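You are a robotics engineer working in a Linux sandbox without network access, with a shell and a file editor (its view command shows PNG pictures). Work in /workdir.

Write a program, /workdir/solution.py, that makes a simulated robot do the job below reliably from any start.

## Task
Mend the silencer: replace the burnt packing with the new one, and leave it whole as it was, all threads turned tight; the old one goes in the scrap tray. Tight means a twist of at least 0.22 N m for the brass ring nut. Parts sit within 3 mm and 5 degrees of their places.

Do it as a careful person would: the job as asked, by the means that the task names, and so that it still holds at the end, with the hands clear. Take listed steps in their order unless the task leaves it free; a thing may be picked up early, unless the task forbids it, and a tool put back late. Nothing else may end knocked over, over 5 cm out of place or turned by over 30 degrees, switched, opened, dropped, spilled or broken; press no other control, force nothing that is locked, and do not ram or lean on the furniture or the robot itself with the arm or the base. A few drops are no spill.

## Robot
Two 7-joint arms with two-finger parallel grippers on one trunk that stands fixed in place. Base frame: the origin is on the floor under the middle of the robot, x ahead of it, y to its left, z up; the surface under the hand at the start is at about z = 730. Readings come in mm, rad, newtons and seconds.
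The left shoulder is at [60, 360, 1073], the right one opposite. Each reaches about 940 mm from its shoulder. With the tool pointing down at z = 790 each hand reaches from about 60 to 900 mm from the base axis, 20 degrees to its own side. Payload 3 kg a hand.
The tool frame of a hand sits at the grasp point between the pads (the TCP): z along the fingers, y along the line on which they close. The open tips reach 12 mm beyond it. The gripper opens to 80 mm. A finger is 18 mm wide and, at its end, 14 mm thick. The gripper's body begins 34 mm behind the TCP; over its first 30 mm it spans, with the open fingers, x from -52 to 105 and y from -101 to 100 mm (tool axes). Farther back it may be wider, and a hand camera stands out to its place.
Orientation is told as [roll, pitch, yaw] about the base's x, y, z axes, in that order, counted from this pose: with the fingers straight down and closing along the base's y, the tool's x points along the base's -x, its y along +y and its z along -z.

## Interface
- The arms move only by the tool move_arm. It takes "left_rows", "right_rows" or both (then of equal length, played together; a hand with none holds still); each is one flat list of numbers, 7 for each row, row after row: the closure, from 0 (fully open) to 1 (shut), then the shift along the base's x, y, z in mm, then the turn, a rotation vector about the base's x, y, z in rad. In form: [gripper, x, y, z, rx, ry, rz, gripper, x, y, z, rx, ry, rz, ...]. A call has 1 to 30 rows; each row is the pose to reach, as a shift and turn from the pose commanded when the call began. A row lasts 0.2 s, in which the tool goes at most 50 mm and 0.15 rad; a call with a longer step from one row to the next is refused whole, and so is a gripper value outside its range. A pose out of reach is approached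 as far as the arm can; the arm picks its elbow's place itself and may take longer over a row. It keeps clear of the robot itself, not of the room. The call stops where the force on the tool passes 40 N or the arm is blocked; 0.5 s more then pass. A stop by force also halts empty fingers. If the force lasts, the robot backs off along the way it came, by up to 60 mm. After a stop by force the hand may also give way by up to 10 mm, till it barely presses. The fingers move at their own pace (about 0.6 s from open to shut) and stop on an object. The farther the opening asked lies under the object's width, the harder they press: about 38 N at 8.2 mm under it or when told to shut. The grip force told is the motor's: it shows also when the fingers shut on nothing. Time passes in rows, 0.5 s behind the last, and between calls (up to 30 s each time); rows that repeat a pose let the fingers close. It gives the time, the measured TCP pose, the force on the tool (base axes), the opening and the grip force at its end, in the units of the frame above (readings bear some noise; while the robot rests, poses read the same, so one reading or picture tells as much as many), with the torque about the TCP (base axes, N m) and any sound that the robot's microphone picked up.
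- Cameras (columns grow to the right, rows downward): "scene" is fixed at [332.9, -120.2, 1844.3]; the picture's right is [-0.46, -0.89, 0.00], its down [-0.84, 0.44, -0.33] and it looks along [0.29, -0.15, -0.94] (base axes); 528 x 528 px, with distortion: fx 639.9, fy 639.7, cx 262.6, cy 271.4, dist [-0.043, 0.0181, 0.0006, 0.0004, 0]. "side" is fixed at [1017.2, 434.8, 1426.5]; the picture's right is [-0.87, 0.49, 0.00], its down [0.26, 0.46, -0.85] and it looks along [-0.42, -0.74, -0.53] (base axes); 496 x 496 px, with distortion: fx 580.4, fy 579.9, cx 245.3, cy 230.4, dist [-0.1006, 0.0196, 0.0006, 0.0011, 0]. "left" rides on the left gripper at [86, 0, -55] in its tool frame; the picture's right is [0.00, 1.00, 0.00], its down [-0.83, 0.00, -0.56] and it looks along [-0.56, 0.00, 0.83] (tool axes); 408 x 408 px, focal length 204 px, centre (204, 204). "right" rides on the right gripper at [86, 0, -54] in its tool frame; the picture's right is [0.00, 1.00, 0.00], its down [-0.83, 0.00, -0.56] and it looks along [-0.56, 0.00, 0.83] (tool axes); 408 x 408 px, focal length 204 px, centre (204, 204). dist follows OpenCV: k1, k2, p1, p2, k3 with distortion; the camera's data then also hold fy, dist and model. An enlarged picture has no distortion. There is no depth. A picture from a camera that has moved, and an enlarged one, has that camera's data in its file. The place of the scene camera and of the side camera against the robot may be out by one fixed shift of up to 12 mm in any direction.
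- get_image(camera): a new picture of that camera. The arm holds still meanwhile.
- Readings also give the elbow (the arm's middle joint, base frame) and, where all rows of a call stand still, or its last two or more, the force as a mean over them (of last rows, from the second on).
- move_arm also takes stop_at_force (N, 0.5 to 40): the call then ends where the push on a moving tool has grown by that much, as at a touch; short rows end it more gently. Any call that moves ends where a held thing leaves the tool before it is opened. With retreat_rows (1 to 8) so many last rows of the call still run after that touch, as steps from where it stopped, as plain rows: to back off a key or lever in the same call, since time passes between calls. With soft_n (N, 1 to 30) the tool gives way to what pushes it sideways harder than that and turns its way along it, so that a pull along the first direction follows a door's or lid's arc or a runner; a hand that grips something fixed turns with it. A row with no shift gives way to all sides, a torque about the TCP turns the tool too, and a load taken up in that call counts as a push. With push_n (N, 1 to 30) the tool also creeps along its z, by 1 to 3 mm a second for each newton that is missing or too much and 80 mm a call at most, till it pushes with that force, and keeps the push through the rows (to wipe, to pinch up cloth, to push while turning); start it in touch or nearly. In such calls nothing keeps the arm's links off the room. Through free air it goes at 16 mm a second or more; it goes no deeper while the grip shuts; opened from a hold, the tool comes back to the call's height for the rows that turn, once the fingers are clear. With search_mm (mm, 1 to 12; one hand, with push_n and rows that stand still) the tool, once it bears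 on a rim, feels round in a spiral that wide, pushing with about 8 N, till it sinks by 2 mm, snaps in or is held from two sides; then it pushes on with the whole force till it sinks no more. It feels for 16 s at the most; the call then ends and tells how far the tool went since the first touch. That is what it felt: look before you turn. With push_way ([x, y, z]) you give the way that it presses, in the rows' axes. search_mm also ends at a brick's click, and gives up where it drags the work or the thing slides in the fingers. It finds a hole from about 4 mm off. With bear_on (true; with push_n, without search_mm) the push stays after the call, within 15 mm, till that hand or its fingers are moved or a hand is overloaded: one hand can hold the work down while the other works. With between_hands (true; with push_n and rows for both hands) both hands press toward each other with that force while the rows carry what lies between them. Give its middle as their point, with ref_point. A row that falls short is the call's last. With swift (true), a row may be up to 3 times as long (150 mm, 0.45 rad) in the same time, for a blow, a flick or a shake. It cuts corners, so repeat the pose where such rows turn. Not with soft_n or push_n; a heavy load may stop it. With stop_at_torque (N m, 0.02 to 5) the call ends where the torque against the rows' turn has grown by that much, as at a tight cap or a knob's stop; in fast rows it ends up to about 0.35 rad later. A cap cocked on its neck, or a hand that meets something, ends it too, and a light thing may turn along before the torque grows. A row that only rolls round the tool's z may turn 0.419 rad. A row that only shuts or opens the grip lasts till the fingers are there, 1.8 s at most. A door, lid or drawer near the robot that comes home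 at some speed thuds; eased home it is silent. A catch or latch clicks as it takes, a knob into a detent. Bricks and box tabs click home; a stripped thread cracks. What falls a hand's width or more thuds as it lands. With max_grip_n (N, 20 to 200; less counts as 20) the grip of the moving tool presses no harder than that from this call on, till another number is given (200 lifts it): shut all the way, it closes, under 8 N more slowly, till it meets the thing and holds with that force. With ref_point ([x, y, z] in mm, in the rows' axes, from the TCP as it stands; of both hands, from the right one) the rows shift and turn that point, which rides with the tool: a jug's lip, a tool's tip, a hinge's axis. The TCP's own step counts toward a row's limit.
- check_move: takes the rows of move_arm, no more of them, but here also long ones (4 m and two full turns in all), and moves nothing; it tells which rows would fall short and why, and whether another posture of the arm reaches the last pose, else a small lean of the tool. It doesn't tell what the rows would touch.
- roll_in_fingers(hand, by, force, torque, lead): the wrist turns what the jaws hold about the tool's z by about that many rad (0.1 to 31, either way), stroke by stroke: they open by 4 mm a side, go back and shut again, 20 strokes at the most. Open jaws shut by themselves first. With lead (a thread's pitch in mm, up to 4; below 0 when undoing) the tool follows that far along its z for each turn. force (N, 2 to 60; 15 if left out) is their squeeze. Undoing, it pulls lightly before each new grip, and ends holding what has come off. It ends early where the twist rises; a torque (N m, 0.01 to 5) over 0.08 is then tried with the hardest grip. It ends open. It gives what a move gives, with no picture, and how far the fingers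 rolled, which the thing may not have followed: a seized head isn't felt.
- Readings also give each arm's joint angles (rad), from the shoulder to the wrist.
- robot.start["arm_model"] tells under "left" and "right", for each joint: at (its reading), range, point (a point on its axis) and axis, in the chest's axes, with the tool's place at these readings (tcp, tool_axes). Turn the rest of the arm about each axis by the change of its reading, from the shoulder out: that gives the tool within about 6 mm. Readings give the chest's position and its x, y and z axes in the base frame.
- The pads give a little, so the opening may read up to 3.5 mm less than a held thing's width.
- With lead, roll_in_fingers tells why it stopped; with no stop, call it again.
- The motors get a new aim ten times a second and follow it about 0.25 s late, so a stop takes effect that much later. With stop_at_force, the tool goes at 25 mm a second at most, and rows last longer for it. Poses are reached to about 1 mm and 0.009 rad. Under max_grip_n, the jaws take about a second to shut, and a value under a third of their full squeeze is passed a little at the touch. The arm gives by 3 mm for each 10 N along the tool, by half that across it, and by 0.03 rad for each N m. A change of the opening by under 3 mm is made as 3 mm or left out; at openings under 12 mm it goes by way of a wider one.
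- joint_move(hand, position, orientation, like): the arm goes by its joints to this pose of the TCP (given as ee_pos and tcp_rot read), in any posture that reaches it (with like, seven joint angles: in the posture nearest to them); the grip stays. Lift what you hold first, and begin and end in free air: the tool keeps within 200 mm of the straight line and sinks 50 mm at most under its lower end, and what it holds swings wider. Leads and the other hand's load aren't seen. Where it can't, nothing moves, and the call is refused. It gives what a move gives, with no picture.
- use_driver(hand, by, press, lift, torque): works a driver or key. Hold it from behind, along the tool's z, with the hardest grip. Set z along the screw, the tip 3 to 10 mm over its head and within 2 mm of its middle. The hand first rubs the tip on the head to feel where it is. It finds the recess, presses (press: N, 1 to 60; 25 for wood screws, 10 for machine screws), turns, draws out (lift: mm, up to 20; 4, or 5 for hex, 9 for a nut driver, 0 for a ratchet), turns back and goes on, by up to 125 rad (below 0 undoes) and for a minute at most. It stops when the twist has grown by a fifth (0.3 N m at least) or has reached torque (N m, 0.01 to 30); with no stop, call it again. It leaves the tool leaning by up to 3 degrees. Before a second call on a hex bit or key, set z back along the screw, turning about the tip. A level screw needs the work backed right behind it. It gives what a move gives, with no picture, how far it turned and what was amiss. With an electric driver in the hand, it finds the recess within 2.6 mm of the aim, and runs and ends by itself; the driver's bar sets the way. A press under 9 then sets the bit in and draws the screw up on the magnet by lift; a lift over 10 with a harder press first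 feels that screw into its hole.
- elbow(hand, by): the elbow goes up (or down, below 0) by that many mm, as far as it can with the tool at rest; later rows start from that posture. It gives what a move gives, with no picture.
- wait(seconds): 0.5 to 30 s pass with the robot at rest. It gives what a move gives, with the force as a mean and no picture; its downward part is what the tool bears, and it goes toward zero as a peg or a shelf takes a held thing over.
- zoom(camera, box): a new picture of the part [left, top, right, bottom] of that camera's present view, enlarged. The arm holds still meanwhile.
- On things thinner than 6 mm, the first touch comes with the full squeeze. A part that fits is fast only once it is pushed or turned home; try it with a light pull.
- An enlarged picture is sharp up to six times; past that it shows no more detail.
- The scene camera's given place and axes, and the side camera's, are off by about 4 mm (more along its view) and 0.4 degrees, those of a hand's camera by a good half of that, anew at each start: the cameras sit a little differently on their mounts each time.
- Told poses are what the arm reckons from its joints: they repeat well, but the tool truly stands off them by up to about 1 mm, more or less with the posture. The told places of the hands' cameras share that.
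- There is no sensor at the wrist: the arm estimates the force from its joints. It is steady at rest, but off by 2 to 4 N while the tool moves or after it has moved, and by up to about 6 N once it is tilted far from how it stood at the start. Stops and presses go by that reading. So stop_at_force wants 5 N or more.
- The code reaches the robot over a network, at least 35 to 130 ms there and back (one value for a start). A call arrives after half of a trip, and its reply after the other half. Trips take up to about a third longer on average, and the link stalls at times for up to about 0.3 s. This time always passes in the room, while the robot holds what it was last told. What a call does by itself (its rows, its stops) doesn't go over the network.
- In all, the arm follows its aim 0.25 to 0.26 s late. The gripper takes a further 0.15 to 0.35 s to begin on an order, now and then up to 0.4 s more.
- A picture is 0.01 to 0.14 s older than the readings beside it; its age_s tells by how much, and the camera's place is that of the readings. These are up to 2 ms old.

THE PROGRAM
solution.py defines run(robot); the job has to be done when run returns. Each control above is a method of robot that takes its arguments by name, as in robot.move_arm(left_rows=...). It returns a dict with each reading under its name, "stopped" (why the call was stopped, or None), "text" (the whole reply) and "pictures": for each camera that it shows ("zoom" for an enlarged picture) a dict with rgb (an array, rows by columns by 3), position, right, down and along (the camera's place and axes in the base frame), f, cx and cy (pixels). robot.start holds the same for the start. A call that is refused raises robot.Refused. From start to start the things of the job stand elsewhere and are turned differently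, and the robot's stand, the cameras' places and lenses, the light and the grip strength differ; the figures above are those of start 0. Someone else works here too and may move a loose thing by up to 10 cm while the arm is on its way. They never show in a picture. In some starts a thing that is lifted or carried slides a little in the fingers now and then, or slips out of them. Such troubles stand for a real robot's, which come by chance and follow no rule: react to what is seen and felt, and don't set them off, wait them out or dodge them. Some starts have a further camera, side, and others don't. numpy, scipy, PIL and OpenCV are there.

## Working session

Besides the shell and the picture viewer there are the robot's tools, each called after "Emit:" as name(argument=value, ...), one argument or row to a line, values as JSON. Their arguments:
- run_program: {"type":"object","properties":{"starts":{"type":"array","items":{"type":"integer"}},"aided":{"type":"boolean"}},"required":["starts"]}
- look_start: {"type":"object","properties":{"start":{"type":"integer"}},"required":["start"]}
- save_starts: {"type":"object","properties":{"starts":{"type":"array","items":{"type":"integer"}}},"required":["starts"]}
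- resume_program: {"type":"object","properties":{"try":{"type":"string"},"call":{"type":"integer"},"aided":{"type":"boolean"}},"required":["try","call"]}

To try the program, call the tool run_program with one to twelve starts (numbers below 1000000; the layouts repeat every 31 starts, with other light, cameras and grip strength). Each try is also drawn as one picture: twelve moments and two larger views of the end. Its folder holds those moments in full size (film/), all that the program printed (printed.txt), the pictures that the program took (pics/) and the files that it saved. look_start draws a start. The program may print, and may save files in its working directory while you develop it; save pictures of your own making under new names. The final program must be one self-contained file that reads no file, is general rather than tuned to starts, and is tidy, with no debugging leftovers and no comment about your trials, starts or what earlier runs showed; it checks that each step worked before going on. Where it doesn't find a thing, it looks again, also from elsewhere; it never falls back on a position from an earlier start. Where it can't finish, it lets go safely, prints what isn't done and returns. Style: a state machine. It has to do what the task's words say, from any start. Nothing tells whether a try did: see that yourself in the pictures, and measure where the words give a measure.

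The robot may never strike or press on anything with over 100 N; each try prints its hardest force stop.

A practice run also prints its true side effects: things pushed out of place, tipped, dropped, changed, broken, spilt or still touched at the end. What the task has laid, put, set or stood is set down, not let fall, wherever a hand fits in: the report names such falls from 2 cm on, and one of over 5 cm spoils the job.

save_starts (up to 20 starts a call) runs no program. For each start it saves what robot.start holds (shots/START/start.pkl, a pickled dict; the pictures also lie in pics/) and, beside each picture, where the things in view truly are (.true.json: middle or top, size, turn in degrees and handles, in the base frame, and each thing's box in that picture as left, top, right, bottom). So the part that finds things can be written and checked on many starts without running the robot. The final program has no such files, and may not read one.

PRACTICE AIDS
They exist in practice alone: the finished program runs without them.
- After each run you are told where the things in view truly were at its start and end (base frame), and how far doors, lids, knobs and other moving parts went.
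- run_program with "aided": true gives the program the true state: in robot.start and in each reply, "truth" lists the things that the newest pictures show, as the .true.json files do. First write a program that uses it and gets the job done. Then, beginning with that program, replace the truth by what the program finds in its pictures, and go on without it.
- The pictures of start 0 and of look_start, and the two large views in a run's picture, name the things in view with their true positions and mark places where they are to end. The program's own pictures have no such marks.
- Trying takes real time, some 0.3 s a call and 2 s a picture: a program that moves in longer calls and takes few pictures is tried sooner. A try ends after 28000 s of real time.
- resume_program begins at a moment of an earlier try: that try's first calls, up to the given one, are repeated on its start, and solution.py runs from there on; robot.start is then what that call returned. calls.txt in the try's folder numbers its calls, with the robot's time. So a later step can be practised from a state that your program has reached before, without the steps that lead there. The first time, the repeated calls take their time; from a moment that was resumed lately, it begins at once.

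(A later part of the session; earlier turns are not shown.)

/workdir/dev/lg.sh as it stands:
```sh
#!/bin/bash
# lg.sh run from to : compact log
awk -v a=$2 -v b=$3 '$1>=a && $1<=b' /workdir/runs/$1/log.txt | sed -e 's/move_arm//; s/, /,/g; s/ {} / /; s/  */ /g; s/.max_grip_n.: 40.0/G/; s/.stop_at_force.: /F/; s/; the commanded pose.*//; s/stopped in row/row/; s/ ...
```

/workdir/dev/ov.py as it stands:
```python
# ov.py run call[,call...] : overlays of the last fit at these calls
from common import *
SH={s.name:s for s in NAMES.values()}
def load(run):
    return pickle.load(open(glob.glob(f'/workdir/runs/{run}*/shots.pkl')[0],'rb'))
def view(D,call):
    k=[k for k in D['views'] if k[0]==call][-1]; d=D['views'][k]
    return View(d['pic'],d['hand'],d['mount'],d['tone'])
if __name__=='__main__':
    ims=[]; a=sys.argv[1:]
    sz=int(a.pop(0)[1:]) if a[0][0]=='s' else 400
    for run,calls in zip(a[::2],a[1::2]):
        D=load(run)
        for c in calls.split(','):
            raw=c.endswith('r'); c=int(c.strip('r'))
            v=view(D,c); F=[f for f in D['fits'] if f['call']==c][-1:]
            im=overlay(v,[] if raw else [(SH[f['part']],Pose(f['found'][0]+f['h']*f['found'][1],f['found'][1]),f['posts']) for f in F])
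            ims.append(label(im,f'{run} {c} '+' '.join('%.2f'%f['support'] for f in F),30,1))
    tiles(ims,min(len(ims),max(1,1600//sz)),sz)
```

Emit:
run_program(
  starts=[2,11,12,13,14,15],
  aided=true,
)

```text
start 2: the program ran to its end; ended at 689 s after 306 calls; force stops 0; side effects: sil burnt was dropped, not set down; burnt packing was let fall 13 cm into its place; picture: runs/019_start2/film.png
truly, at the start (base frame, mm): new packing middle [755.0, 174.0, 786.0], turned -2.0 degrees; silencer sleeve middle [788.0, 286.0, 832.0], turned -45.0 degrees; blue end cap middle [788.0, 286.0, 900.0], turned -45.0 degrees; brass ring nut middle [788.0, 286.0, 918.0], turned -45.0 degrees; scrap tray top [608.0, 244.0, 734.0], turned -44.0 degrees; wide red lens middle [562.0, 421.0, 757.0], turned -45.0 degrees
truly, at the end (base frame, mm): new packing middle [789.0, 286.0, 831.0], turned -7.0 degrees; silencer sleeve middle [789.0, 286.0, 832.0], turned -55.0 degrees; blue end cap middle [935.0, 269.0, 741.0], turned 134.0 degrees; brass ring nut middle [683.0, 397.0, 737.0], turned 125.0 degrees; burnt packing middle [594.0, 202.0, 777.0], turned -20.0 degrees; door middle [471.0, -541.0, 999.0], turned to 0.1 degrees (shut 0.0, open 100.0)
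truly, parts that move: door turns from 0 (shut) to 100 (open) degrees: 0.1 at the start, 0.1 to 0.1 on the way, 0.1 at the end
61 INJECT end cap carry from [756.0, 376.0, 892.0]
61 SLID blue end cap [4.0, -0.0, 13.0] [87.0, 39.0, 128.0] at [725. 420. 741.] tilt 180 carry
carry: the arm was stopped: INJECTED DROP
106 INJECT burnt packing carry from [693.0, 266.0, 886.0]
106 SLID burnt packing [-37.0, -0.0, 27.0] [-71.0, 6.0, 71.0] at [706. 276. 787.] tilt 63 carry
carry: the arm was stopped: INJECTED DROP
133 INJECT burnt packing carry from [638.0, 248.0, 892.0]
133 SLID burnt packing [-10.0, -0.0, 46.0] [-46.0, -100.0, 71.0] at [594. 202. 777.] tilt 69 carry
carry: the arm was stopped: INJECTED DROP
206 carry ['heard: thud']
206 SLID blue end cap [-3.0, 0.0, 8.0] [-8.0, 16.0, 189.0] at [736. 381. 741.] tilt 180 carry
carry: the arm was stopped: stopped in row 18 (left hand): the held thing left the tool; the commanded pose is now the measured one
284 INJECT end cap carry from [789.0, 286.0, 1024.0]
284 SLID blue end cap [6.0, -1.0, -0.0] [-205.0, 223.0, 101.0] at [935. 269. 741.] tilt 180 carry
carry: the arm was stopped: INJECTED DROP
299 make_room end cap
The hand can't get at the end cap.
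Not done: the silencer isn't put together with the new packing.
Not done: the ring nut hasn't been turned tight.
t 689.1 calls 302 cpu 87 setbacks 5

start 11: the program ran to its end; ended at 531 s after 210 calls; force stops 0; side effects: none; picture: runs/019_start11/film.png
truly, at the start (base frame, mm): new packing middle [830.0, -159.0, 786.0], turned -46.0 degrees; silencer sleeve middle [760.0, -305.0, 832.0], turned -90.0 degrees; blue end cap middle [760.0, -305.0, 900.0], turned -90.0 degrees; brass ring nut middle [760.0, -305.0, 918.0], turned -90.0 degrees; scrap tray top [674.0, -190.0, 734.0], turned -86.0 degrees
truly, at the end (base frame, mm): new packing middle [760.0, -306.0, 831.0], turned -43.0 degrees; silencer sleeve middle [626.0, -316.0, 759.0], turned -90.0 degrees; blue end cap middle [721.0, -454.0, 741.0], turned -103.0 degrees; brass ring nut middle [625.0, -382.0, 737.0], turned 150.0 degrees; burnt packing middle [676.0, -188.0, 790.0], turned -149.0 degrees; scrap tray top [674.0, -190.0, 734.0], turned -86.0 degrees
88 INJECT sleeve set_down from [612.0, -310.0, 879.0]
88 SLID silencer sleeve [0.0, 0.0, 61.0] [-0.0, 0.0, 84.0] at [ 612. -310.  795.] tilt 0 set_down
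set_down: the sleeve slipped out of the fingers
154 INJECT sleeve carry from [760.0, -304.0, 1068.0]
154 SLID silencer sleeve [1.0, -1.0, 57.0] [136.0, -6.0, 308.0] at [ 626. -320.  759.] tilt 90 carry
carry: the arm was stopped: INJECTED DROP
carry: there is no way to set the sleeve down as it is held
carry: there is no way to set the sleeve down as it is held
carry: there is no way to set the sleeve down as it is held
carry: there is no way to set the sleeve down as it is held
carry: there is no way to set the sleeve down as it is held
carry: there is no way to set the sleeve down as it is held
carry: there is no way to set the sleeve down as it is held
carry: there is no way to set the sleeve down as it is held
carry: there is no way to set the sleeve down as it is held
carry: there is no way to set the sleeve down as it is held
Not done: the silencer isn't put together with the new packing.
Not done: the ring nut hasn't been turned tight.
206 SLID silencer sleeve [-53.0, -1.0, -1.0] [-53.0, 4.0, 0.0] at [ 626. -316.  759.] tilt 90 give_up
207 SLID silencer sleeve [-53.0, 4.0, 0.0] [-54.0, 4.0, 49.0] at [ 626. -316.  759.] tilt 90 give_up
208 SLID silencer sleeve [-54.0, 4.0, 49.0] [-294.0, -117.0, 423.0] at [ 626. -316.  759.] tilt 90 give_up
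t 531.3 calls 208 cpu 56 setbacks 12

start 12: the program ran to its end; ended at 919 s after 382 calls; force stops 0; side effects: none; picture: runs/019_start12/film.png
truly, at the start (base frame, mm): new packing middle [778.0, -153.0, 786.0], turned -27.0 degrees; silencer sleeve middle [760.0, -305.0, 832.0], turned -90.0 degrees; blue end cap middle [760.0, -305.0, 900.0], turned -90.0 degrees; brass ring nut middle [760.0, -305.0, 918.0], turned -90.0 degrees; scrap tray top [621.0, -203.0, 734.0], turned -89.0 degrees; large white bulb middle [580.0, 83.0, 757.0], turned -90.0 degrees; small orange bulb middle [580.0, 35.0, 754.0], turned -90.0 degrees; small orange bulb middle [580.0, -13.0, 754.0], turned -90.0 degrees; bulb rack middle [580.0, 35.0, 737.0], turned -90.0 degrees
truly, at the end (base frame, mm): new packing middle [760.0, -305.0, 831.0], turned -38.0 degrees; silencer sleeve middle [760.0, -305.0, 832.0], turned -123.0 degrees; blue end cap middle [760.0, -305.0, 900.0], turned 8.0 degrees; brass ring nut middle [760.0, -305.0, 918.0], turned 124.0 degrees; burnt packing middle [623.0, -207.0, 790.0], turned -168.0 degrees; scrap tray top [620.0, -201.0, 734.0], turned -89.0 degrees
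43 INJECT ring nut carry from [722.0, -374.0, 921.0]
43 SLID brass ring nut [-0.0, -1.0, 7.0] [-27.0, -5.0, 178.0] at [ 718. -346.  743.] tilt 23 carry
carry: the arm was stopped: INJECTED DROP
64 MOVED silencer sleeve [ 760. -305.  832.] [ 760. -305.  889.] tilt 0 lift tcp [760.0, -305.0, 903.0]
67 INJECT end cap carry from [759.0, -380.0, 931.0]
67 MOVED silencer sleeve [ 760. -305.  889.] [ 760. -305.  832.] tilt 0 carry tcp [760.0, -306.0, 960.0]
67 SLID blue end cap [1.0, -0.0, 3.0] [50.0, 64.0, 5.0] at [ 753. -299.  926.] tilt 47 carry
carry: the arm was stopped: INJECTED DROP
90 MOVED blue end cap [ 753. -299.  926.] [ 749. -293.  922.] tilt 66 search tcp [659.0, -309.0, 1081.0]
111 search ['heard: thud']
111 MOVED blue end cap [ 749. -293.  923.] [ 686. -345.  751.] tilt 28 search tcp [849.0, -286.0, 903.0]
111 MOVED brass ring nut [ 718. -346.  743.] [ 726. -354.  743.] tilt 23 search tcp [849.0, -286.0, 903.0]
210 INJECT new packing lift from [792.0, -178.0, 891.0]
lift: the new packing slipped out of the fingers
276 INJECT end cap carry from [696.0, -341.0, 906.0]
276 SLID blue end cap [1.0, -0.0, -1.0] [63.0, -23.0, 140.0] at [ 701. -364.  753.] tilt 34 carry
carry: the arm was stopped: INJECTED DROP
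The silencer is mended, its nut is tight, and the burnt packing is in the tray.
t 919.3 calls 378 cpu 108 setbacks 4

start 13: the program ran to its end; ended at 723 s after 252 calls; force stops 0; side effects: sil burnt was dropped, not set down; burnt packing was let fall 6 cm into its place; picture: runs/019_start13/film.png
truly, at the start (base frame, mm): new packing middle [762.0, -181.0, 786.0], turned 140.0 degrees; silencer sleeve middle [760.0, -305.0, 832.0], turned -90.0 degrees; blue end cap middle [760.0, -305.0, 900.0], turned -90.0 degrees; brass ring nut middle [760.0, -305.0, 918.0], turned -90.0 degrees; scrap tray top [625.0, -249.0, 734.0], turned -85.0 degrees
truly, at the end (base frame, mm): new packing middle [760.0, -305.0, 831.0], turned 79.0 degrees; silencer sleeve middle [760.0, -305.0, 832.0], turned -7.0 degrees; blue end cap middle [760.0, -305.0, 900.0], turned 149.0 degrees; brass ring nut middle [760.0, -305.0, 918.0], turned -77.0 degrees; burnt packing middle [670.0, -263.0, 790.0], turned -69.0 degrees; scrap tray top [625.0, -249.0, 734.0], turned -85.0 degrees
44 INJECT ring nut carry from [653.0, -382.0, 798.0]
44 SLID brass ring nut [-1.0, 1.0, 6.0] [-10.0, 20.0, 61.0] at [ 654. -360.  737.] tilt 0 carry
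carry: the arm was stopped: INJECTED DROP
62 MOVED silencer sleeve [ 760. -305.  832.] [ 759. -305.  889.] tilt 0 lift tcp [760.0, -304.0, 905.0]
65 INJECT end cap carry from [739.0, -383.0, 911.0]
65 MOVED silencer sleeve [ 759. -305.  889.] [ 760. -304.  832.] tilt 0 carry tcp [760.0, -304.0, 962.0]
65 SLID blue end cap [2.0, 0.0, 4.0] [-130.0, 288.0, 188.0] at [797. -56. 753.] tilt 34 carry
carry: the arm was stopped: INJECTED DROP
108 INJECT burnt packing carry from [628.0, -247.0, 886.0]
carry: the arm was stopped: INJECTED DROP
136 INJECT new packing carry from [760.0, -245.0, 1006.0]
136 SLID new packing [1.0, -1.0, 49.0] [-2.0, 12.0, 220.0] at [ 758. -230.  786.] tilt 0 carry
carry: the arm was stopped: INJECTED DROP
The silencer is mended, its nut is tight, and the burnt packing is in the tray.
t 722.9 calls 248 cpu 66 setbacks 4

start 14: the program ran to its end; ended at 778 s after 265 calls; force stops 0; side effects: none; picture: runs/019_start14/film.png
truly, at the start (base frame, mm): new packing middle [828.0, -189.0, 786.0], turned 101.0 degrees; silencer sleeve middle [760.0, -305.0, 832.0], turned -90.0 degrees; blue end cap middle [760.0, -305.0, 900.0], turned -90.0 degrees; brass ring nut middle [760.0, -305.0, 918.0], turned -90.0 degrees; scrap tray top [641.0, -200.0, 734.0], turned -91.0 degrees; small orange bulb middle [580.0, -13.0, 754.0], turned -90.0 degrees; small orange bulb middle [580.0, 35.0, 754.0], turned -90.0 degrees; large white bulb middle [580.0, 83.0, 757.0], turned -90.0 degrees; wide red lens middle [695.0, -50.0, 757.0], turned -90.0 degrees; bulb rack middle [580.0, 35.0, 737.0], turned -90.0 degrees; red reflector button middle [660.0, 43.0, 737.0], turned -90.0 degrees; chrome reflector bowl middle [670.0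, 115.0, 741.0], turned -90.0 degrees; round orange lens middle [605.0, 200.0, 754.0], turned -90.0 degrees; round orange lens middle [705.0, 200.0, 754.0], turned -90.0 degrees; scrap tray middle [641.0, -200.0, 747.0], turned -91.0 degrees
truly, at the end (base frame, mm): new packing middle [760.0, -306.0, 831.0], turned 123.0 degrees; silencer sleeve middle [760.0, -305.0, 832.0], turned -90.0 degrees; blue end cap middle [760.0, -305.0, 900.0], turned -123.0 degrees; brass ring nut middle [760.0, -305.0, 918.0], turned 59.0 degrees; burnt packing middle [617.0, -177.0, 790.0], turned 153.0 degrees; scrap tray top [641.0, -199.0, 734.0], turned -92.0 degrees
43 INJECT ring nut carry from [713.0, -372.0, 901.0]
43 SLID brass ring nut [-1.0, 0.0, 6.0] [69.0, 33.0, 164.0] at [ 686. -443.  737.] tilt 0 carry
carry: the arm was stopped: INJECTED DROP
64 INJECT end cap carry from [652.0, -348.0, 820.0]
64 SLID blue end cap [1.0, -0.0, 11.0] [-16.0, 6.0, 79.0] at [ 668. -341.  741.] tilt 0 carry
carry: the arm was stopped: INJECTED DROP
105 INJECT burnt packing carry from [658.0, -214.0, 886.0]
carry: the arm was stopped: INJECTED DROP
135 INJECT new packing set_down from [761.0, -305.0, 906.0]
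135 SLID new packing [18.0, 0.0, 48.0] [27.0, -1.0, 70.0] at [ 760. -306.  831.] tilt 0 set_down
set_down: the new packing slipped out of the fingers
The silencer is mended, its nut is tight, and the burnt packing is in the tray.
t 778.3 calls 261 cpu 66 setbacks 4

start 15: the program ran to its end; ended at 515 s after 208 calls; force stops 0; side effects: none; picture: runs/019_start15/film.png
truly, at the start (base frame, mm): new packing middle [827.0, -215.0, 786.0], turned -61.0 degrees; silencer sleeve middle [760.0, -305.0, 832.0], turned -90.0 degrees; blue end cap middle [760.0, -305.0, 900.0], turned -90.0 degrees; brass ring nut middle [760.0, -305.0, 918.0], turned -90.0 degrees; scrap tray top [616.0, -225.0, 734.0], turned -97.0 degrees; large white bulb middle [580.0, 83.0, 757.0], turned -90.0 degrees; small orange bulb middle [580.0, 35.0, 754.0], turned -90.0 degrees; small orange bulb middle [580.0, -13.0, 754.0], turned -90.0 degrees; bulb rack middle [580.0, 35.0, 737.0], turned -90.0 degrees; wide red lens middle [695.0, -50.0, 757.0], turned -90.0 degrees; round orange lens middle [605.0, 200.0, 754.0], turned -90.0 degrees; red reflector button middle [660.0, 43.0, 737.0], turned -90.0 degrees; chrome reflector bowl middle [670.0, 115.0, 741.0], turned -90.0 degrees
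truly, at the end (base frame, mm): new packing middle [921.0, -213.0, 755.0], turned 83.0 degrees; silencer sleeve middle [741.0, -466.0, 795.0], turned -104.0 degrees; blue end cap middle [613.0, -369.0, 741.0], turned -80.0 degrees; brass ring nut middle [684.0, -441.0, 737.0], turned -58.0 degrees; burnt packing middle [624.0, -201.0, 759.0], turned 85.0 degrees; scrap tray top [615.0, -225.0, 734.0], turned -97.0 degrees
43 SLID brass ring nut [1.0, -1.0, 7.0] [-1.0, 2.0, 7.0] at [ 706. -400.  826.] tilt 1 carry
76 INJECT sleeve lift from [760.0, -307.0, 1073.0]
76 SLID silencer sleeve [-0.0, 1.0, 62.0] [1.0, 2.0, 241.0] at [ 760. -305.  832.] tilt 0 lift
lift: the sleeve slipped out of the fingers
98 INJECT sleeve carry from [734.0, -518.0, 914.0]
98 SLID silencer sleeve [-1.0, 1.0, 64.0] [5.0, 52.0, 119.0] at [ 741. -466.  795.] tilt 0 carry
carry: the arm was stopped: INJECTED DROP
119 INJECT burnt packing carry from [667.0, -256.0, 887.0]
119 SLID burnt packing [-37.0, -1.0, 27.0] [-136.0, 42.0, 30.0] at [ 624. -201.  759.] tilt 90 carry
carry: the arm was stopped: INJECTED DROP
147 INJECT new packing carry from [760.0, -307.0, 1059.0]
147 SLID new packing [10.0, 2.0, 57.0] [-110.0, 98.0, 331.0] at [ 922. -195.  755.] tilt 90 carry
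carry: the arm was stopped: INJECTED DROP
carry: there is no way to set the new packing down as it is held
carry: there is no way to set the new packing down as it is held
carry: there is no way to set the new packing down as it is held
carry: there is no way to set the new packing down as it is held
carry: there is no way to set the new packing down as it is held
carry: there is no way to set the new packing down as it is held
carry: there is no way to set the new packing down as it is held
carry: there is no way to set the new packing down as it is held
carry: there is no way to set the new packing down as it is held
carry: there is no way to set the new packing down as it is held
carry: there is no way to set the new packing down as it is held
Not done: the new packing isn't in the silencer.
Not done: the silencer isn't put together with the new packing.
Not done: the ring nut hasn't been turned tight.
203 SLID new packing [-37.0, 3.0, 29.0] [-8.0, -17.0, 70.0] at [ 921. -213.  755.] tilt 90 give_up
204 SLID new packing [-8.0, -17.0, 70.0] [-589.0, -13.0, 427.0] at [ 921. -213.  755.] tilt 90 give_up
t 515.4 calls 204 cpu 63 setbacks 15
```

```bash
cd /workdir; dev/lg.sh 019_start11 154 178 190 | grep -v "{G}"; echo ------; dev/lg.sh 019_start15 147 174 190 | grep -v "{G}"
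```

```text
154 437s !! INJECT sleeve carry from [760.0,-304.0,1068.0]
154 443s 16 [760.2,-304.3,1067.7] [0.005,-0.002,0.08] F [-1.2,0.2,0.7] w 0.0 q7 0.01 el [283.0,-347.0,1311.0] INJECTED DROP 
154 443s !! SLID silencer sleeve [1.0,-1.0,57.0] [136.0,-6.0,308.0] at [ 626. -320. 759.] tilt 90 carry
154 443s !! setback the arm was stopped: INJECTED DROP
154 443s == recover sleeve tube
155 445s wait 0 {'seconds': 1.5} [760.2,-304.3,1067.7] [0.005,-0.002,0.08] F [-1.1,0.4,0.7] w 0.0 q7 0.01 el [283.0,-347.0,1311.0] 
156 447s 8 [760.1,-304.5,1117.8] [0.005,-0.002,0.08] F [-0.8,1.1,0.3] w 0.0 q7 0.009 el [281.0,-347.0,1313.0] 
157 448s == decide sleeve tube
157 448s == search sleeve tube
158 451s 6 [660.0,-313.1,1079.9] [0.002,-0.005,0.08] F [-0.8,-0.6,1.0] w 79.7 q7 0.002 el [189.0,-352.0,1373.0] 
159 451s fit sleeve sup 0.46 n 312 [624.9,-295.2,760.3] lean 93.0 ERR [-1.1,24.8,1.3] 90 tint 0.93
160 456s 6 [625.0,-294.7,954.9] [0.0,-0.003,0.115] F [0.3,0.7,0.6] w 79.7 q7 0.012 el [204.0,-347.0,1366.0] 
161 461s 22 {F7.0} [625.3,-294.6,857.3] [0.0,-0.001,0.115] F [0.6,-0.2,2.3] w 79.7 q7 0.026 el [255.0,-344.0,1334.0] 
163 461s fit sleeve sup 0.90 n 404 [625.9,-320.7,758.4] lean 89.8 ERR [-0.1,-0.7,-0.6] 90 tint 1.00
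164 461s == decide sleeve tube
164 461s == reach sleeve tube
168 466s 5 [573.2,-321.0,891.9] [0.0,-0.009,0.012] F [0.1,0.0,1.9] w 79.7 q7 0.075 el [199.0,-352.0,1368.0] 
169 469s 14 {F7.0} [573.3,-320.8,832.1] [0.0,-0.009,0.012] F [-0.1,1.1,0.9] w 79.7 q7 0.082 el [240.0,-350.0,1346.0] 
170 469s fit sleeve sup 0.87 n 403 [625.7,-320.0,758.7] lean 89.8 ERR [-0.3,0.0,-0.3] 90 tint 1.00
170 469s == grasp sleeve tube
171 470s 3 [573.3,-320.8,832.2] [0.0,-0.009,0.012] F [-0.4,1.0,1.2] w 79.7 q7 0.082 el [240.0,-350.0,1346.0] 
172 477s 30 {F7.0} [572.6,-320.5,758.0] [0.0,-0.009,0.012] F [0.1,-0.2,1.6] w 79.7 q7 0.093 el [289.0,-347.0,1305.0] 
173 478s 2 {F7.0} [572.6,-320.4,758.2] [0.0,-0.009,0.012] F [0.4,-0.2,1.7] w 79.7 q7 0.093 el [289.0,-347.0,1305.0] 
174 480s == lift sleeve tube
175 483s 14 {F25.0} [572.6,-321.0,813.3] [0.0,-0.007,0.005] F [0.5,0.3,0.7] w 56.4 q7 0.091 el [252.0,-349.0,1337.0] 
176 483s fit sleeve sup 0.95 n 303 [625.9,-320.5,813.6] lean 89.8 ERR [-0.1,0.5,0.6] 90 tint 0.42
176 483s fit sleeve sup 0.90 n 303 [626.0,-321.2,813.4] lean 89.9 ERR [0.0,-0.2,0.4] 90 tint 0.42
176 483s == carry sleeve tube
176 483s !! setback there is no way to set the sleeve down as it is held
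176 483s == recover sleeve tube
177 486s wait 0 {'seconds': 1.5} [572.6,-321.0,813.2] [0.0,-0.007,0.005] F [0.2,0.3,0.4] w 56.4 q7 0.091 el [252.0,-349.0,1337.0] 
177 486s == lift sleeve bench
178 487s 3 {F25.0} [572.6,-321.0,813.2] [0.0,-0.007,0.005] F [0.4,0.3,0.7] w 56.4 q7 0.091 el [252.0,-349.0,1337.0] 
------
147 416s !! INJECT new packing carry from [760.0,-307.0,1059.0]
147 422s 14 [759.9,-306.7,1059.2] [0.002,-0.188,0.077] F [-0.3,1.0,-0.6] w 0.0 q7 -0.08 el [252.0,-322.0,1334.0] INJECTED DROP 
147 422s !! SLID new packing [10.0,2.0,57.0] [-110.0,98.0,331.0] at [ 922. -195. 755.] tilt 90 carry
147 422s !! setback the arm was stopped: INJECTED DROP
147 422s == recover new packing tube
148 424s wait 0 {'seconds': 1.5} [759.9,-306.7,1059.2] [0.002,-0.188,0.077] F [-0.3,1.2,-0.6] w 0.0 q7 -0.08 el [252.0,-322.0,1334.0] 
149 426s 8 [759.7,-306.5,1109.8] [0.002,-0.188,0.077] F [0.0,0.8,-1.5] w 0.0 q7 -0.068 el [245.0,-325.0,1340.0] 
150 427s == decide new packing tube
150 427s == search new packing tube
151 429s 6 [659.9,-313.9,1081.5] [0.0,-0.003,0.077] F [-0.7,-0.3,-0.8] w 79.9 q7 -0.031 el [188.0,-339.0,1373.0] 
152 429s fit new packing sup 0.82 n 341 [922.8,-193.8,756.9] lean 89.1 ERR [0.8,1.2,1.9] 90 tint 1.00
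153 436s 11 [831.8,-207.2,894.1] [-0.002,-0.005,0.192] F [-0.2,0.8,-0.7] w 79.9 q7 -0.058 el [362.0,-284.0,1170.0] 
154 439s 11 {F7.0} [831.5,-207.1,852.0] [-0.002,-0.005,0.192] F [0.9,-0.2,0.6] w 79.9 q7 -0.059 el [367.0,-283.0,1153.0] 
156 439s fit new packing sup 0.92 n 337 [921.9,-195.7,757.8] lean 89.8 ERR [-0.1,-0.7,2.8] 90 tint 1.00
157 439s == decide new packing tube
157 439s == reach new packing tube
161 445s 9 [876.1,-190.4,897.4] [0.002,-0.626,-0.108] F [0.4,-2.0,-0.1] w 72.6 q7 0.358 el [338.0,-240.0,1195.0] 
162 448s 16 {F7.0} [876.2,-190.8,828.2] [0.002,-0.626,-0.108] F [0.5,-2.2,-0.9] w 72.6 q7 0.38 el [353.0,-239.0,1152.0] 
163 448s fit new packing sup 0.92 n 351 [921.7,-196.4,757.0] lean 89.7 ERR [-0.3,-1.4,2.0] 90 tint 0.67
163 448s == grasp new packing tube
164 450s 3 [876.2,-190.8,828.3] [0.0,-0.626,-0.108] F [0.4,-2.1,-0.7] w 72.6 q7 0.38 el [353.0,-239.0,1152.0] 
165 457s 30 {F7.0} [876.2,-191.3,757.0] [0.0,-0.626,-0.108] F [-0.9,-1.8,-0.1] w 72.6 q7 0.412 el [363.0,-241.0,1098.0] 
166 457s 1 {F7.0} [876.3,-191.2,757.3] [0.0,-0.626,-0.108] F [-0.7,-1.8,-0.2] w 72.6 q7 0.412 el [363.0,-241.0,1098.0] 
167 459s == lift new packing tube
168 462s 14 {F25.0} [876.0,-191.1,812.6] [0.0,-0.626,-0.108] F [0.1,-1.1,-2.0] w 49.5 q7 0.389 el [355.0,-239.0,1142.0] 
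169 462s fit new packing sup 0.90 n 187 [921.8,-196.3,811.2] lean 90.6 ERR [-0.2,-1.3,1.2] 90 tint 0.04
169 462s fit new packing sup 0.89 n 187 [921.8,-196.5,812.0] lean 89.7 ERR [-0.2,-1.5,2.0] 90 tint 0.03
169 462s == carry new packing tube
169 462s !! setback there is no way to set the new packing down as it is held
169 462s == recover new packing tube
170 465s wait 0 {'seconds': 1.5} [876.0,-191.1,812.5] [0.0,-0.626,-0.108] F [0.0,-1.1,-2.0] w 49.5 q7 0.389 el [355.0,-239.0,1142.0] 
170 465s == lift new packing tube
171 466s 3 {F25.0} [876.0,-191.1,812.5] [0.0,-0.626,-0.108] F [0.3,-1.1,-1.9] w 49.5 q7 0.389 el [355.0,-239.0,1142.0] 
172 466s fit new packing sup 0.89 n 186 [921.8,-196.4,811.1] lean 90.7 ERR [-0.2,-1.4,1.1] 90 tint 0.02
172 466s fit new packing sup 0.91 n 186 [921.9,-196.5,812.0] lean 89.7 ERR [-0.1,-1.5,2.0] 90 tint 0.02
172 466s == carry new packing tube
172 466s !! setback there is no way to set the new packing down as it is held
172 466s == recover new packing tube
173 469s wait 0 {'seconds': 1.5} [876.0,-191.1,812.5] [0.0,-0.626,-0.108] F [-0.1,-1.2,-2.0] w 49.5 q7 0.389 el [355.0,-239.0,1142.0] 
173 469s == lift new packing bench
174 470s 3 {F25.0} [876.0,-191.1,812.5] [0.0,-0.626,-0.108] F [-0.1,-1.1,-1.8] w 49.5 q7 0.389 el [355.0,-239.0,1142.0] 
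```

View /workdir/runs/019_start2/film.png

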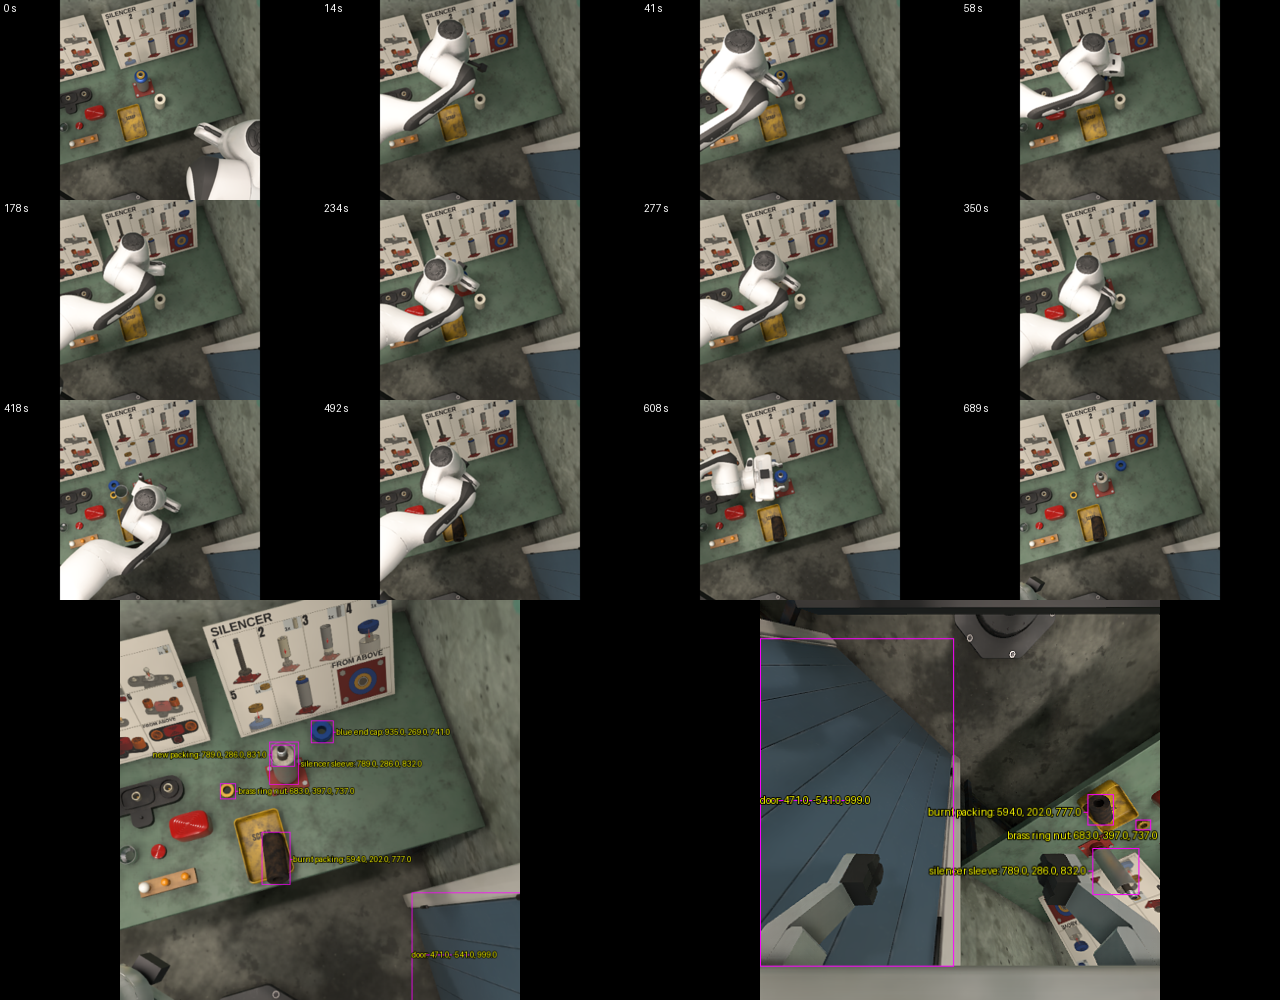

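```bash
cd /workdir; dev/lg.sh 019_start12 43 135 150 | grep -v "{G}"; cd dev; python3 ov.py s400 019_start12 72r,76,77,90r 2>&1 | tail -1
```

```text
43 198s !! INJECT ring nut carry from [722.0,-374.0,921.0]
43 205s 30 [721.6,-373.5,921.2] [0.011,-0.003,1.819] F [0.9,-0.1,2.4] w 0.0 q7 -1.714 el [286.0,-403.0,1305.0] INJECTED DROP 
43 205s !! SLID brass ring nut [-0.0,-1.0,7.0] [-27.0,-5.0,178.0] at [ 718. -346. 743.] tilt 23 carry
43 205s !! setback the arm was stopped: INJECTED DROP
43 205s == recover ring nut bench
44 207s wait 0 {'seconds': 1.5} [721.6,-373.5,921.2] [0.011,-0.003,1.819] F [0.9,0.0,2.5] w 0.0 q7 -1.714 el [286.0,-403.0,1305.0] 
45 209s 8 [721.6,-373.1,971.0] [0.011,-0.003,1.819] F [1.4,-0.1,0.1] w 0.0 q7 -1.731 el [270.0,-399.0,1320.0] 
46 211s == decide ring nut bench
46 211s == search ring nut bench
47 215s 18 [621.0,-371.0,1081.3] [-0.001,0.003,-0.017] F [1.2,-1.0,-0.5] w 79.5 q7 0.003 el [153.0,-363.0,1386.0] 
48 215s fit ring nut sup 0.99 n 177 [716.5,-346.5,747.3] lean 3.1 ERR [-1.5,-0.5,4.3] 23 tint 1.00
49 220s 6 [660.5,-346.8,936.3] [-0.007,0.0,0.021] F [-0.2,-1.8,1.2] w 79.5 q7 0.047 el [237.0,-368.0,1347.0] 
50 225s 23 {F7.0} [660.4,-346.7,832.7] [-0.005,0.0,0.021] F [0.2,-0.6,1.7] w 79.5 q7 0.073 el [286.0,-371.0,1308.0] 
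52 225s fit ring nut sup 0.53 n 175 [721.3,-347.0,749.4] lean 109.4 ERR [3.3,-1.0,6.4] 23 tint 0.67
53 225s fit ring nut sup 0.41 n 167 [723.5,-346.5,742.2] lean 88.7 ERR [5.5,-0.5,-0.8] 23 tint 0.76
54 225s fit ring nut sup 0.41 n 167 [725.0,-346.9,742.2] lean 3.6 ERR [7.0,-0.9,-0.8] 23 tint 0.90
54 225s fit ring nut sup 0.33 n 165 [725.0,-346.8,741.9] lean 0.0 ERR [7.0,-0.8,-1.1] 23 tint 0.85
55 225s fit ring nut sup 0.93 n 175 [718.8,-346.5,745.1] lean 23.9 ERR [0.8,-0.5,2.1] 23 tint 1.00
56 225s == decide ring nut bench
56 225s == reach end cap bench
60 236s 12 [760.8,-305.5,957.3] [-0.002,0.003,-0.968] F [-0.4,-1.4,1.8] w 79.5 q7 1.037 el [303.0,-339.0,1290.0] 
60 236s == grasp end cap bench
61 237s 3 [760.4,-305.4,957.6] [-0.002,0.004,-0.967] F [0.1,-1.6,1.6] w 79.5 q7 1.037 el [302.0,-339.0,1291.0] 
62 243s 24 {F7.0} [760.3,-305.3,903.1] [-0.002,0.004,-0.967] F [1.1,-1.5,2.2] w 79.5 q7 1.047 el [317.0,-341.0,1274.0] 
63 244s == lift end cap bench
64 248s 14 {F25.0} [760.5,-305.5,960.2] [-0.002,0.004,-0.967] F [0.1,0.0,-1.7] w 56.8 q7 1.045 el [302.0,-342.0,1292.0] 
64 248s !! MOVED silencer sleeve [ 760. -305. 832.] [ 760. -305. 889.] tilt 0 lift tcp [760.0,-305.0,903.0]
65 248s fit end cap sup 0.74 n 168 [759.9,-305.6,958.5] lean 0.2 ERR [-0.1,-0.6,1.5] 0 tint 0.87
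65 248s fit end cap sup 0.72 n 169 [759.8,-305.5,958.7] lean 0.1 ERR [-0.2,-0.5,1.7] 0 tint 0.86
65 248s == carry end cap bench
67 248s !! INJECT end cap carry from [759.0,-380.0,931.0]
67 251s 15 [759.1,-380.1,930.8] [-0.007,0.01,-0.581] F [-0.7,-0.1,2.1] w 0.0 q7 0.569 el [309.0,-372.0,1284.0] INJECTED DROP 
67 251s !! MOVED silencer sleeve [ 760. -305. 889.] [ 760. -305. 832.] tilt 0 carry tcp [760.0,-306.0,960.0]
67 251s !! SLID blue end cap [1.0,-0.0,3.0] [50.0,64.0,5.0] at [ 753. -299. 926.] tilt 47 carry
67 251s !! setback the arm was stopped: INJECTED DROP
67 251s == recover end cap bench
68 254s wait 0 {'seconds': 1.5} [759.1,-380.0,930.8] [-0.007,0.01,-0.581] F [-0.7,-0.1,2.0] w 0.0 q7 0.569 el [309.0,-372.0,1284.0] 
69 256s 8 [758.6,-380.1,980.9] [-0.007,0.01,-0.581] F [0.0,-0.6,0.2] w 0.0 q7 0.565 el [296.0,-371.0,1298.0] 
70 257s == decide end cap bench
70 257s == search end cap bench
71 260s 8 [657.7,-377.5,1081.3] [0.006,-0.007,-0.03] F [0.1,-1.2,0.4] w 79.9 q7 0.009 el [185.0,-368.0,1374.0] 
72 260s fit end cap sup 0.73 n 113 [935.6,-260.9,759.9] lean 88.9 ERR [182.6,38.1,-166.1] 47 tint 1.00
73 265s 11 [845.7,-270.0,902.4] [0.0,-0.004,0.108] F [0.0,-1.7,0.7] w 79.9 q7 0.045 el [372.0,-334.0,1164.0] 
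74 265s fit end cap sup 0.57 n 175 [947.8,-228.2,759.1] lean 89.5 ERR [194.8,70.8,-166.9] 47 tint 1.00
75 267s 4 [821.0,-249.2,893.4] [0.0,-0.003,0.145] F [0.0,-0.8,0.1] w 79.9 q7 0.052 el [360.0,-331.0,1200.0] 
76 268s 4 {F7.0} [821.1,-249.1,883.9] [0.0,-0.003,0.145] F [-0.6,-0.4,1.6] w 79.9 q7 0.052 el [361.0,-331.0,1196.0] 
78 268s fit end cap sup 0.35 n 34 [757.8,-305.4,902.1] lean 0.8 ERR [4.8,-6.4,-23.9] 47 tint 0.89
78 268s fit end cap sup 0.28 n 71 [757.7,-306.4,903.8] lean 178.6 ERR [4.7,-7.4,-22.2] 47 tint 0.89
78 268s fit end cap sup 0.52 n 54 [760.2,-305.0,902.7] lean 0.0 ERR [7.2,-6.0,-23.3] 47 tint 1.00
79 268s fit end cap sup 0.39 n 76 [760.8,-305.8,901.6] lean 173.9 ERR [7.8,-6.8,-24.4] 47 tint 1.00
79 268s fit end cap sup 0.38 n 69 [759.8,-305.3,899.8] lean 6.3 ERR [6.8,-6.3,-26.2] 47 tint 1.00
80 268s fit end cap sup 0.50 n 58 [759.4,-302.4,914.3] lean 148.0 ERR [6.4,-3.4,-11.7] 47 tint 1.00
80 268s fit end cap sup 0.67 n 43 [759.1,-300.9,916.6] lean 24.6 ERR [6.1,-1.9,-9.4] 47 tint 1.00
81 268s fit end cap sup 0.50 n 54 [763.8,-305.9,898.7] lean 13.8 ERR [10.8,-6.9,-27.3] 47 tint 1.00
81 268s fit end cap sup 0.43 n 69 [765.5,-300.0,909.2] lean 150.5 ERR [12.5,-1.0,-16.8] 47 tint 0.90
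82 268s == decide end cap bench
82 268s == reach end cap bench
86 279s 9 [757.6,-300.9,983.3] [0.009,-0.433,-0.316] F [-0.4,-2.8,0.9] w 79.9 q7 0.656 el [256.0,-333.0,1333.0] 
87 279s fit end cap sup 0.35 n 159 [758.7,-300.5,920.4] lean 25.7 ERR [5.7,-1.5,-5.6] 47 tint 1.00
87 279s fit end cap sup 0.32 n 240 [755.9,-299.6,925.4] lean 155.9 ERR [2.9,-0.6,-0.6] 47 tint 1.00
87 279s == decide end cap bench
87 279s == search end cap bench
88 282s 9 [658.7,-309.2,1081.4] [0.004,-0.005,0.086] F [0.3,0.2,1.1] w 79.9 q7 0.007 el [188.0,-353.0,1373.0] 
89 282s fit end cap sup 0.48 n 160 [900.5,-245.8,759.6] lean 90.7 ERR [147.5,53.2,-166.4] 47 tint 1.00
90 287s 10 [820.5,-255.3,903.7] [-0.004,-0.004,0.132] F [-0.8,-2.2,1.4] w 79.9 q7 0.051 el [357.0,-331.0,1206.0] 
90 287s !! MOVED blue end cap [ 753. -299. 926.] [ 749. -293. 922.] tilt 66 search tcp [659.0,-309.0,1081.0]
91 288s 4 {F7.0} [820.5,-255.3,896.5] [-0.004,-0.004,0.132] F [-0.1,-1.4,1.4] w 79.9 q7 0.051 el [358.0,-331.0,1203.0] 
93 288s fit end cap sup 0.39 n 142 [904.4,-280.7,762.5] lean 87.2 ERR [155.4,12.3,-159.5] 66 tint 1.00
93 288s fit end cap sup 0.32 n 174 [904.6,-283.6,762.1] lean 92.6 ERR [155.6,9.4,-159.9] 66 tint 1.00
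94 288s fit end cap sup 0.36 n 130 [879.6,-286.0,761.6] lean 83.7 ERR [130.6,7.0,-160.4] 66 tint 1.00
94 288s fit end cap sup 0.28 n 201 [879.8,-283.3,762.7] lean 96.8 ERR [130.8,9.7,-159.3] 66 tint 1.00
95 288s fit end cap sup 0.22 n 184 [896.7,-288.1,763.6] lean 80.7 ERR [147.7,4.9,-158.4] 66 tint 1.00
95 288s fit end cap sup 0.17 n 252 [893.2,-287.1,761.2] lean 91.5 ERR [144.2,5.9,-160.8] 66 tint 0.85
96 288s fit end cap sup 0.32 n 130 [905.9,-286.5,759.8] lean 87.9 ERR [156.9,6.5,-162.2] 66 tint 1.00
96 288s fit end cap sup 0.29 n 188 [906.1,-283.8,757.7] lean 93.1 ERR [157.1,9.2,-164.3] 66 tint 1.00
97 288s fit end cap sup 0.29 n 150 [881.8,-280.3,762.0] lean 83.3 ERR [132.8,12.7,-160.0] 66 tint 1.00
97 288s fit end cap sup 0.24 n 199 [880.3,-283.4,761.7] lean 97.2 ERR [131.3,9.6,-160.3] 66 tint 1.00
98 288s fit end cap sup 0.33 n 130 [904.9,-286.4,762.4] lean 88.3 ERR [155.9,6.6,-159.6] 66 tint 1.00
98 288s fit end cap sup 0.20 n 142 [906.6,-286.6,762.5] lean 87.8 ERR [157.6,6.4,-159.5] 66 tint 1.00
98 288s fit end cap sup 0.62 n 190 [879.5,-252.8,759.7] lean 85.7 ERR [130.5,40.2,-162.3] 66 tint 0.80
99 294s 3 [840.4,-260.4,903.0] [-0.003,-0.005,0.124] F [-0.7,-0.5,0.2] w 79.9 q7 0.042 el [369.0,-330.0,1174.0] 
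101 294s fit end cap sup 0.39 n 126 [860.6,-291.4,760.9] lean 102.5 ERR [111.6,1.6,-161.1] 66 tint 0.85
101 294s fit end cap sup 0.23 n 252 [855.0,-287.8,761.0] lean 85.6 ERR [106.0,5.2,-161.0] 66 tint 0.95
102 294s fit end cap sup 0.28 n 170 [839.7,-275.7,764.5] lean 91.6 ERR [90.7,17.3,-157.5] 66 tint 1.00
102 294s fit end cap sup 0.21 n 252 [838.4,-277.2,761.6] lean 87.8 ERR [89.4,15.8,-160.4] 66 tint 1.00
103 294s fit end cap sup 0.26 n 124 [851.8,-298.8,761.1] lean 87.3 ERR [102.8,-5.8,-160.9] 66 tint 0.70
103 294s fit end cap sup 0.29 n 233 [850.7,-298.6,758.5] lean 99.6 ERR [101.7,-5.6,-163.5] 66 tint 0.60
104 294s fit end cap sup 0.32 n 166 [859.1,-288.1,770.7] lean 100.6 ERR [110.1,4.9,-151.3] 66 tint 0.95
104 294s fit end cap sup 0.27 n 252 [857.8,-289.1,765.7] lean 80.0 ERR [108.8,3.9,-156.3] 66 tint 0.95
105 294s fit end cap sup 0.21 n 252 [848.5,-277.2,763.3] lean 110.5 ERR [99.5,15.8,-158.7] 66 tint 0.60
105 294s fit end cap sup 0.19 n 252 [843.9,-279.5,761.4] lean 85.7 ERR [94.9,13.5,-160.6] 66 tint 1.00
106 294s fit end cap sup 0.18 n 180 [850.5,-292.2,762.4] lean 79.2 ERR [101.5,0.8,-159.6] 66 tint 0.95
106 294s fit end cap sup 0.20 n 252 [850.3,-291.9,758.8] lean 99.7 ERR [101.3,1.1,-163.2] 66 tint 0.90
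106 294s fit end cap sup 0.50 n 133 [898.2,-259.7,759.5] lean 88.4 ERR [149.2,33.3,-162.5] 66 tint 0.93
107 300s 3 [840.1,-272.1,902.3] [-0.004,-0.003,0.115] F [-1.3,-0.5,0.3] w 79.9 q7 0.035 el [369.0,-334.0,1176.0] 
108 300s fit end cap sup 0.55 n 96 [908.1,-282.4,757.7] lean 90.0 ERR [159.1,10.6,-164.3] 66 tint 1.00
109 302s 3 [849.3,-285.8,902.6] [0.002,-0.003,0.093] F [-0.7,0.9,0.1] w 79.9 q7 0.031 el [374.0,-338.0,1160.0] 
111 307s 20 [329.3,-200.2,1179.9] [-0.002,-0.005,-0.003] F [1.7,-1.7,0.0] w 79.9 q7 0.374 el [-114.0,-384.0,1348.0] ['heard: thud']
111 307s !! search ['heard: thud']
111 307s !! MOVED blue end cap [ 749. -293. 923.] [ 686. -345. 751.] tilt 28 search tcp [849.0,-286.0,903.0]
111 307s !! MOVED brass ring nut [ 718. -346. 743.] [ 726. -354. 743.] tilt 23 search tcp [849.0,-286.0,903.0]
112 307s fit end cap sup 0.98 n 169 [688.8,-348.6,742.1] lean 3.1 ERR [2.8,-3.6,-8.9] 28 tint 1.00
113 312s 17 [659.4,-350.7,893.3] [0.003,-0.001,0.016] F [0.5,0.4,0.4] w 79.9 q7 0.023 el [256.0,-364.0,1334.0] 
114 316s 17 {F7.0} [659.4,-350.8,823.4] [0.003,-0.001,0.016] F [-0.1,-1.4,0.8] w 79.9 q7 0.03 el [290.0,-365.0,1305.0] 
116 316s fit end cap sup 0.43 n 185 [685.5,-345.9,751.8] lean 5.2 ERR [-0.5,-0.9,0.8] 28 tint 1.00
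116 316s fit end cap sup 0.33 n 248 [690.4,-345.3,737.7] lean 176.8 ERR [4.4,-0.3,-13.3] 28 tint 1.00
117 316s fit end cap sup 0.42 n 179 [686.1,-346.0,754.3] lean 76.0 ERR [0.1,-1.0,3.3] 28 tint 1.00
117 316s fit end cap sup 0.49 n 242 [683.0,-346.1,754.7] lean 111.7 ERR [-3.0,-1.1,3.7] 28 tint 1.00
118 316s fit end cap sup 0.45 n 183 [687.1,-345.1,753.6] lean 74.9 ERR [1.1,-0.1,2.6] 28 tint 1.00
118 316s fit end cap sup 0.36 n 242 [684.1,-347.5,753.9] lean 116.0 ERR [-1.9,-2.5,2.9] 28 tint 1.00
119 316s fit end cap sup 0.82 n 143 [686.1,-345.9,752.9] lean 29.1 ERR [0.1,-0.9,1.9] 28 tint 1.00
119 316s fit end cap sup 0.69 n 212 [685.0,-346.0,755.0] lean 148.8 ERR [-1.0,-1.0,4.0] 28 tint 1.00
120 316s == decide end cap bench
120 316s == reach sleeve bench
124 328s 8 [760.1,-305.2,943.3] [0.0,-0.007,0.075] F [0.4,0.0,0.9] w 79.9 q7 0.035 el [306.0,-351.0,1288.0] 
124 328s == grasp sleeve bench
125 329s 3 [760.1,-305.4,943.0] [0.0,-0.007,0.074] F [-0.1,0.1,0.9] w 79.9 q7 0.035 el [306.0,-351.0,1288.0] 
126 334s 22 {F7.0} [760.0,-305.8,894.5] [0.0,-0.007,0.075] F [0.7,0.3,0.8] w 79.9 q7 0.038 el [319.0,-350.0,1272.0] 
127 336s == lift sleeve bench
128 343s 30 {F25.0} [759.8,-305.9,1043.6] [0.0,-0.007,0.074] F [0.5,-0.7,-1.8] w 56.8 q7 0.028 el [284.0,-350.0,1310.0] 
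129 345s 8 {F25.0} [760.2,-306.0,1073.1] [0.0,-0.007,0.074] F [-0.2,-0.8,-1.9] w 56.8 q7 0.026 el [281.0,-350.0,1313.0] 
130 345s fit sleeve sup 0.90 n 363 [760.5,-306.6,1012.2] lean 0.4 ERR [0.5,-0.6,2.2] 0 tint 0.83
130 345s fit sleeve sup 0.83 n 363 [760.6,-306.7,1012.2] lean 0.0 ERR [0.6,-0.7,2.2] 0 tint 0.83
130 345s == carry sleeve bench
132 349s 16 [731.2,-453.2,912.3] [-0.005,-0.014,-0.155] F [0.3,0.0,-1.3] w 56.8 q7 0.019 el [295.0,-391.0,1298.0] 
132 349s == align sleeve bench
133 349s fit sleeve sup 0.90 n 362 [732.0,-454.2,851.1] lean 0.3 ERR [1.0,-0.2,1.1] 0 tint 1.00
133 349s fit sleeve sup 0.89 n 363 [731.9,-454.2,851.1] lean 0.2 ERR [0.9,-0.2,1.1] 0 tint 1.00
134 351s 3 [731.2,-453.2,912.2] [-0.005,-0.014,-0.155] F [0.3,0.0,-1.4] w 56.8 q7 0.019 el [295.0,-391.0,1297.0] 
134 351s == set_down sleeve bench
135 357s 26 {F7.0} [732.3,-453.4,857.4] [-0.005,-0.014,-0.155] F [0.0,-0.1,1.9] w 56.8 q7 0.019 el [315.0,-394.0,1275.0] row 26: TOUCH
135 357s == release sleeve bench
IndexError: list index out of range
```

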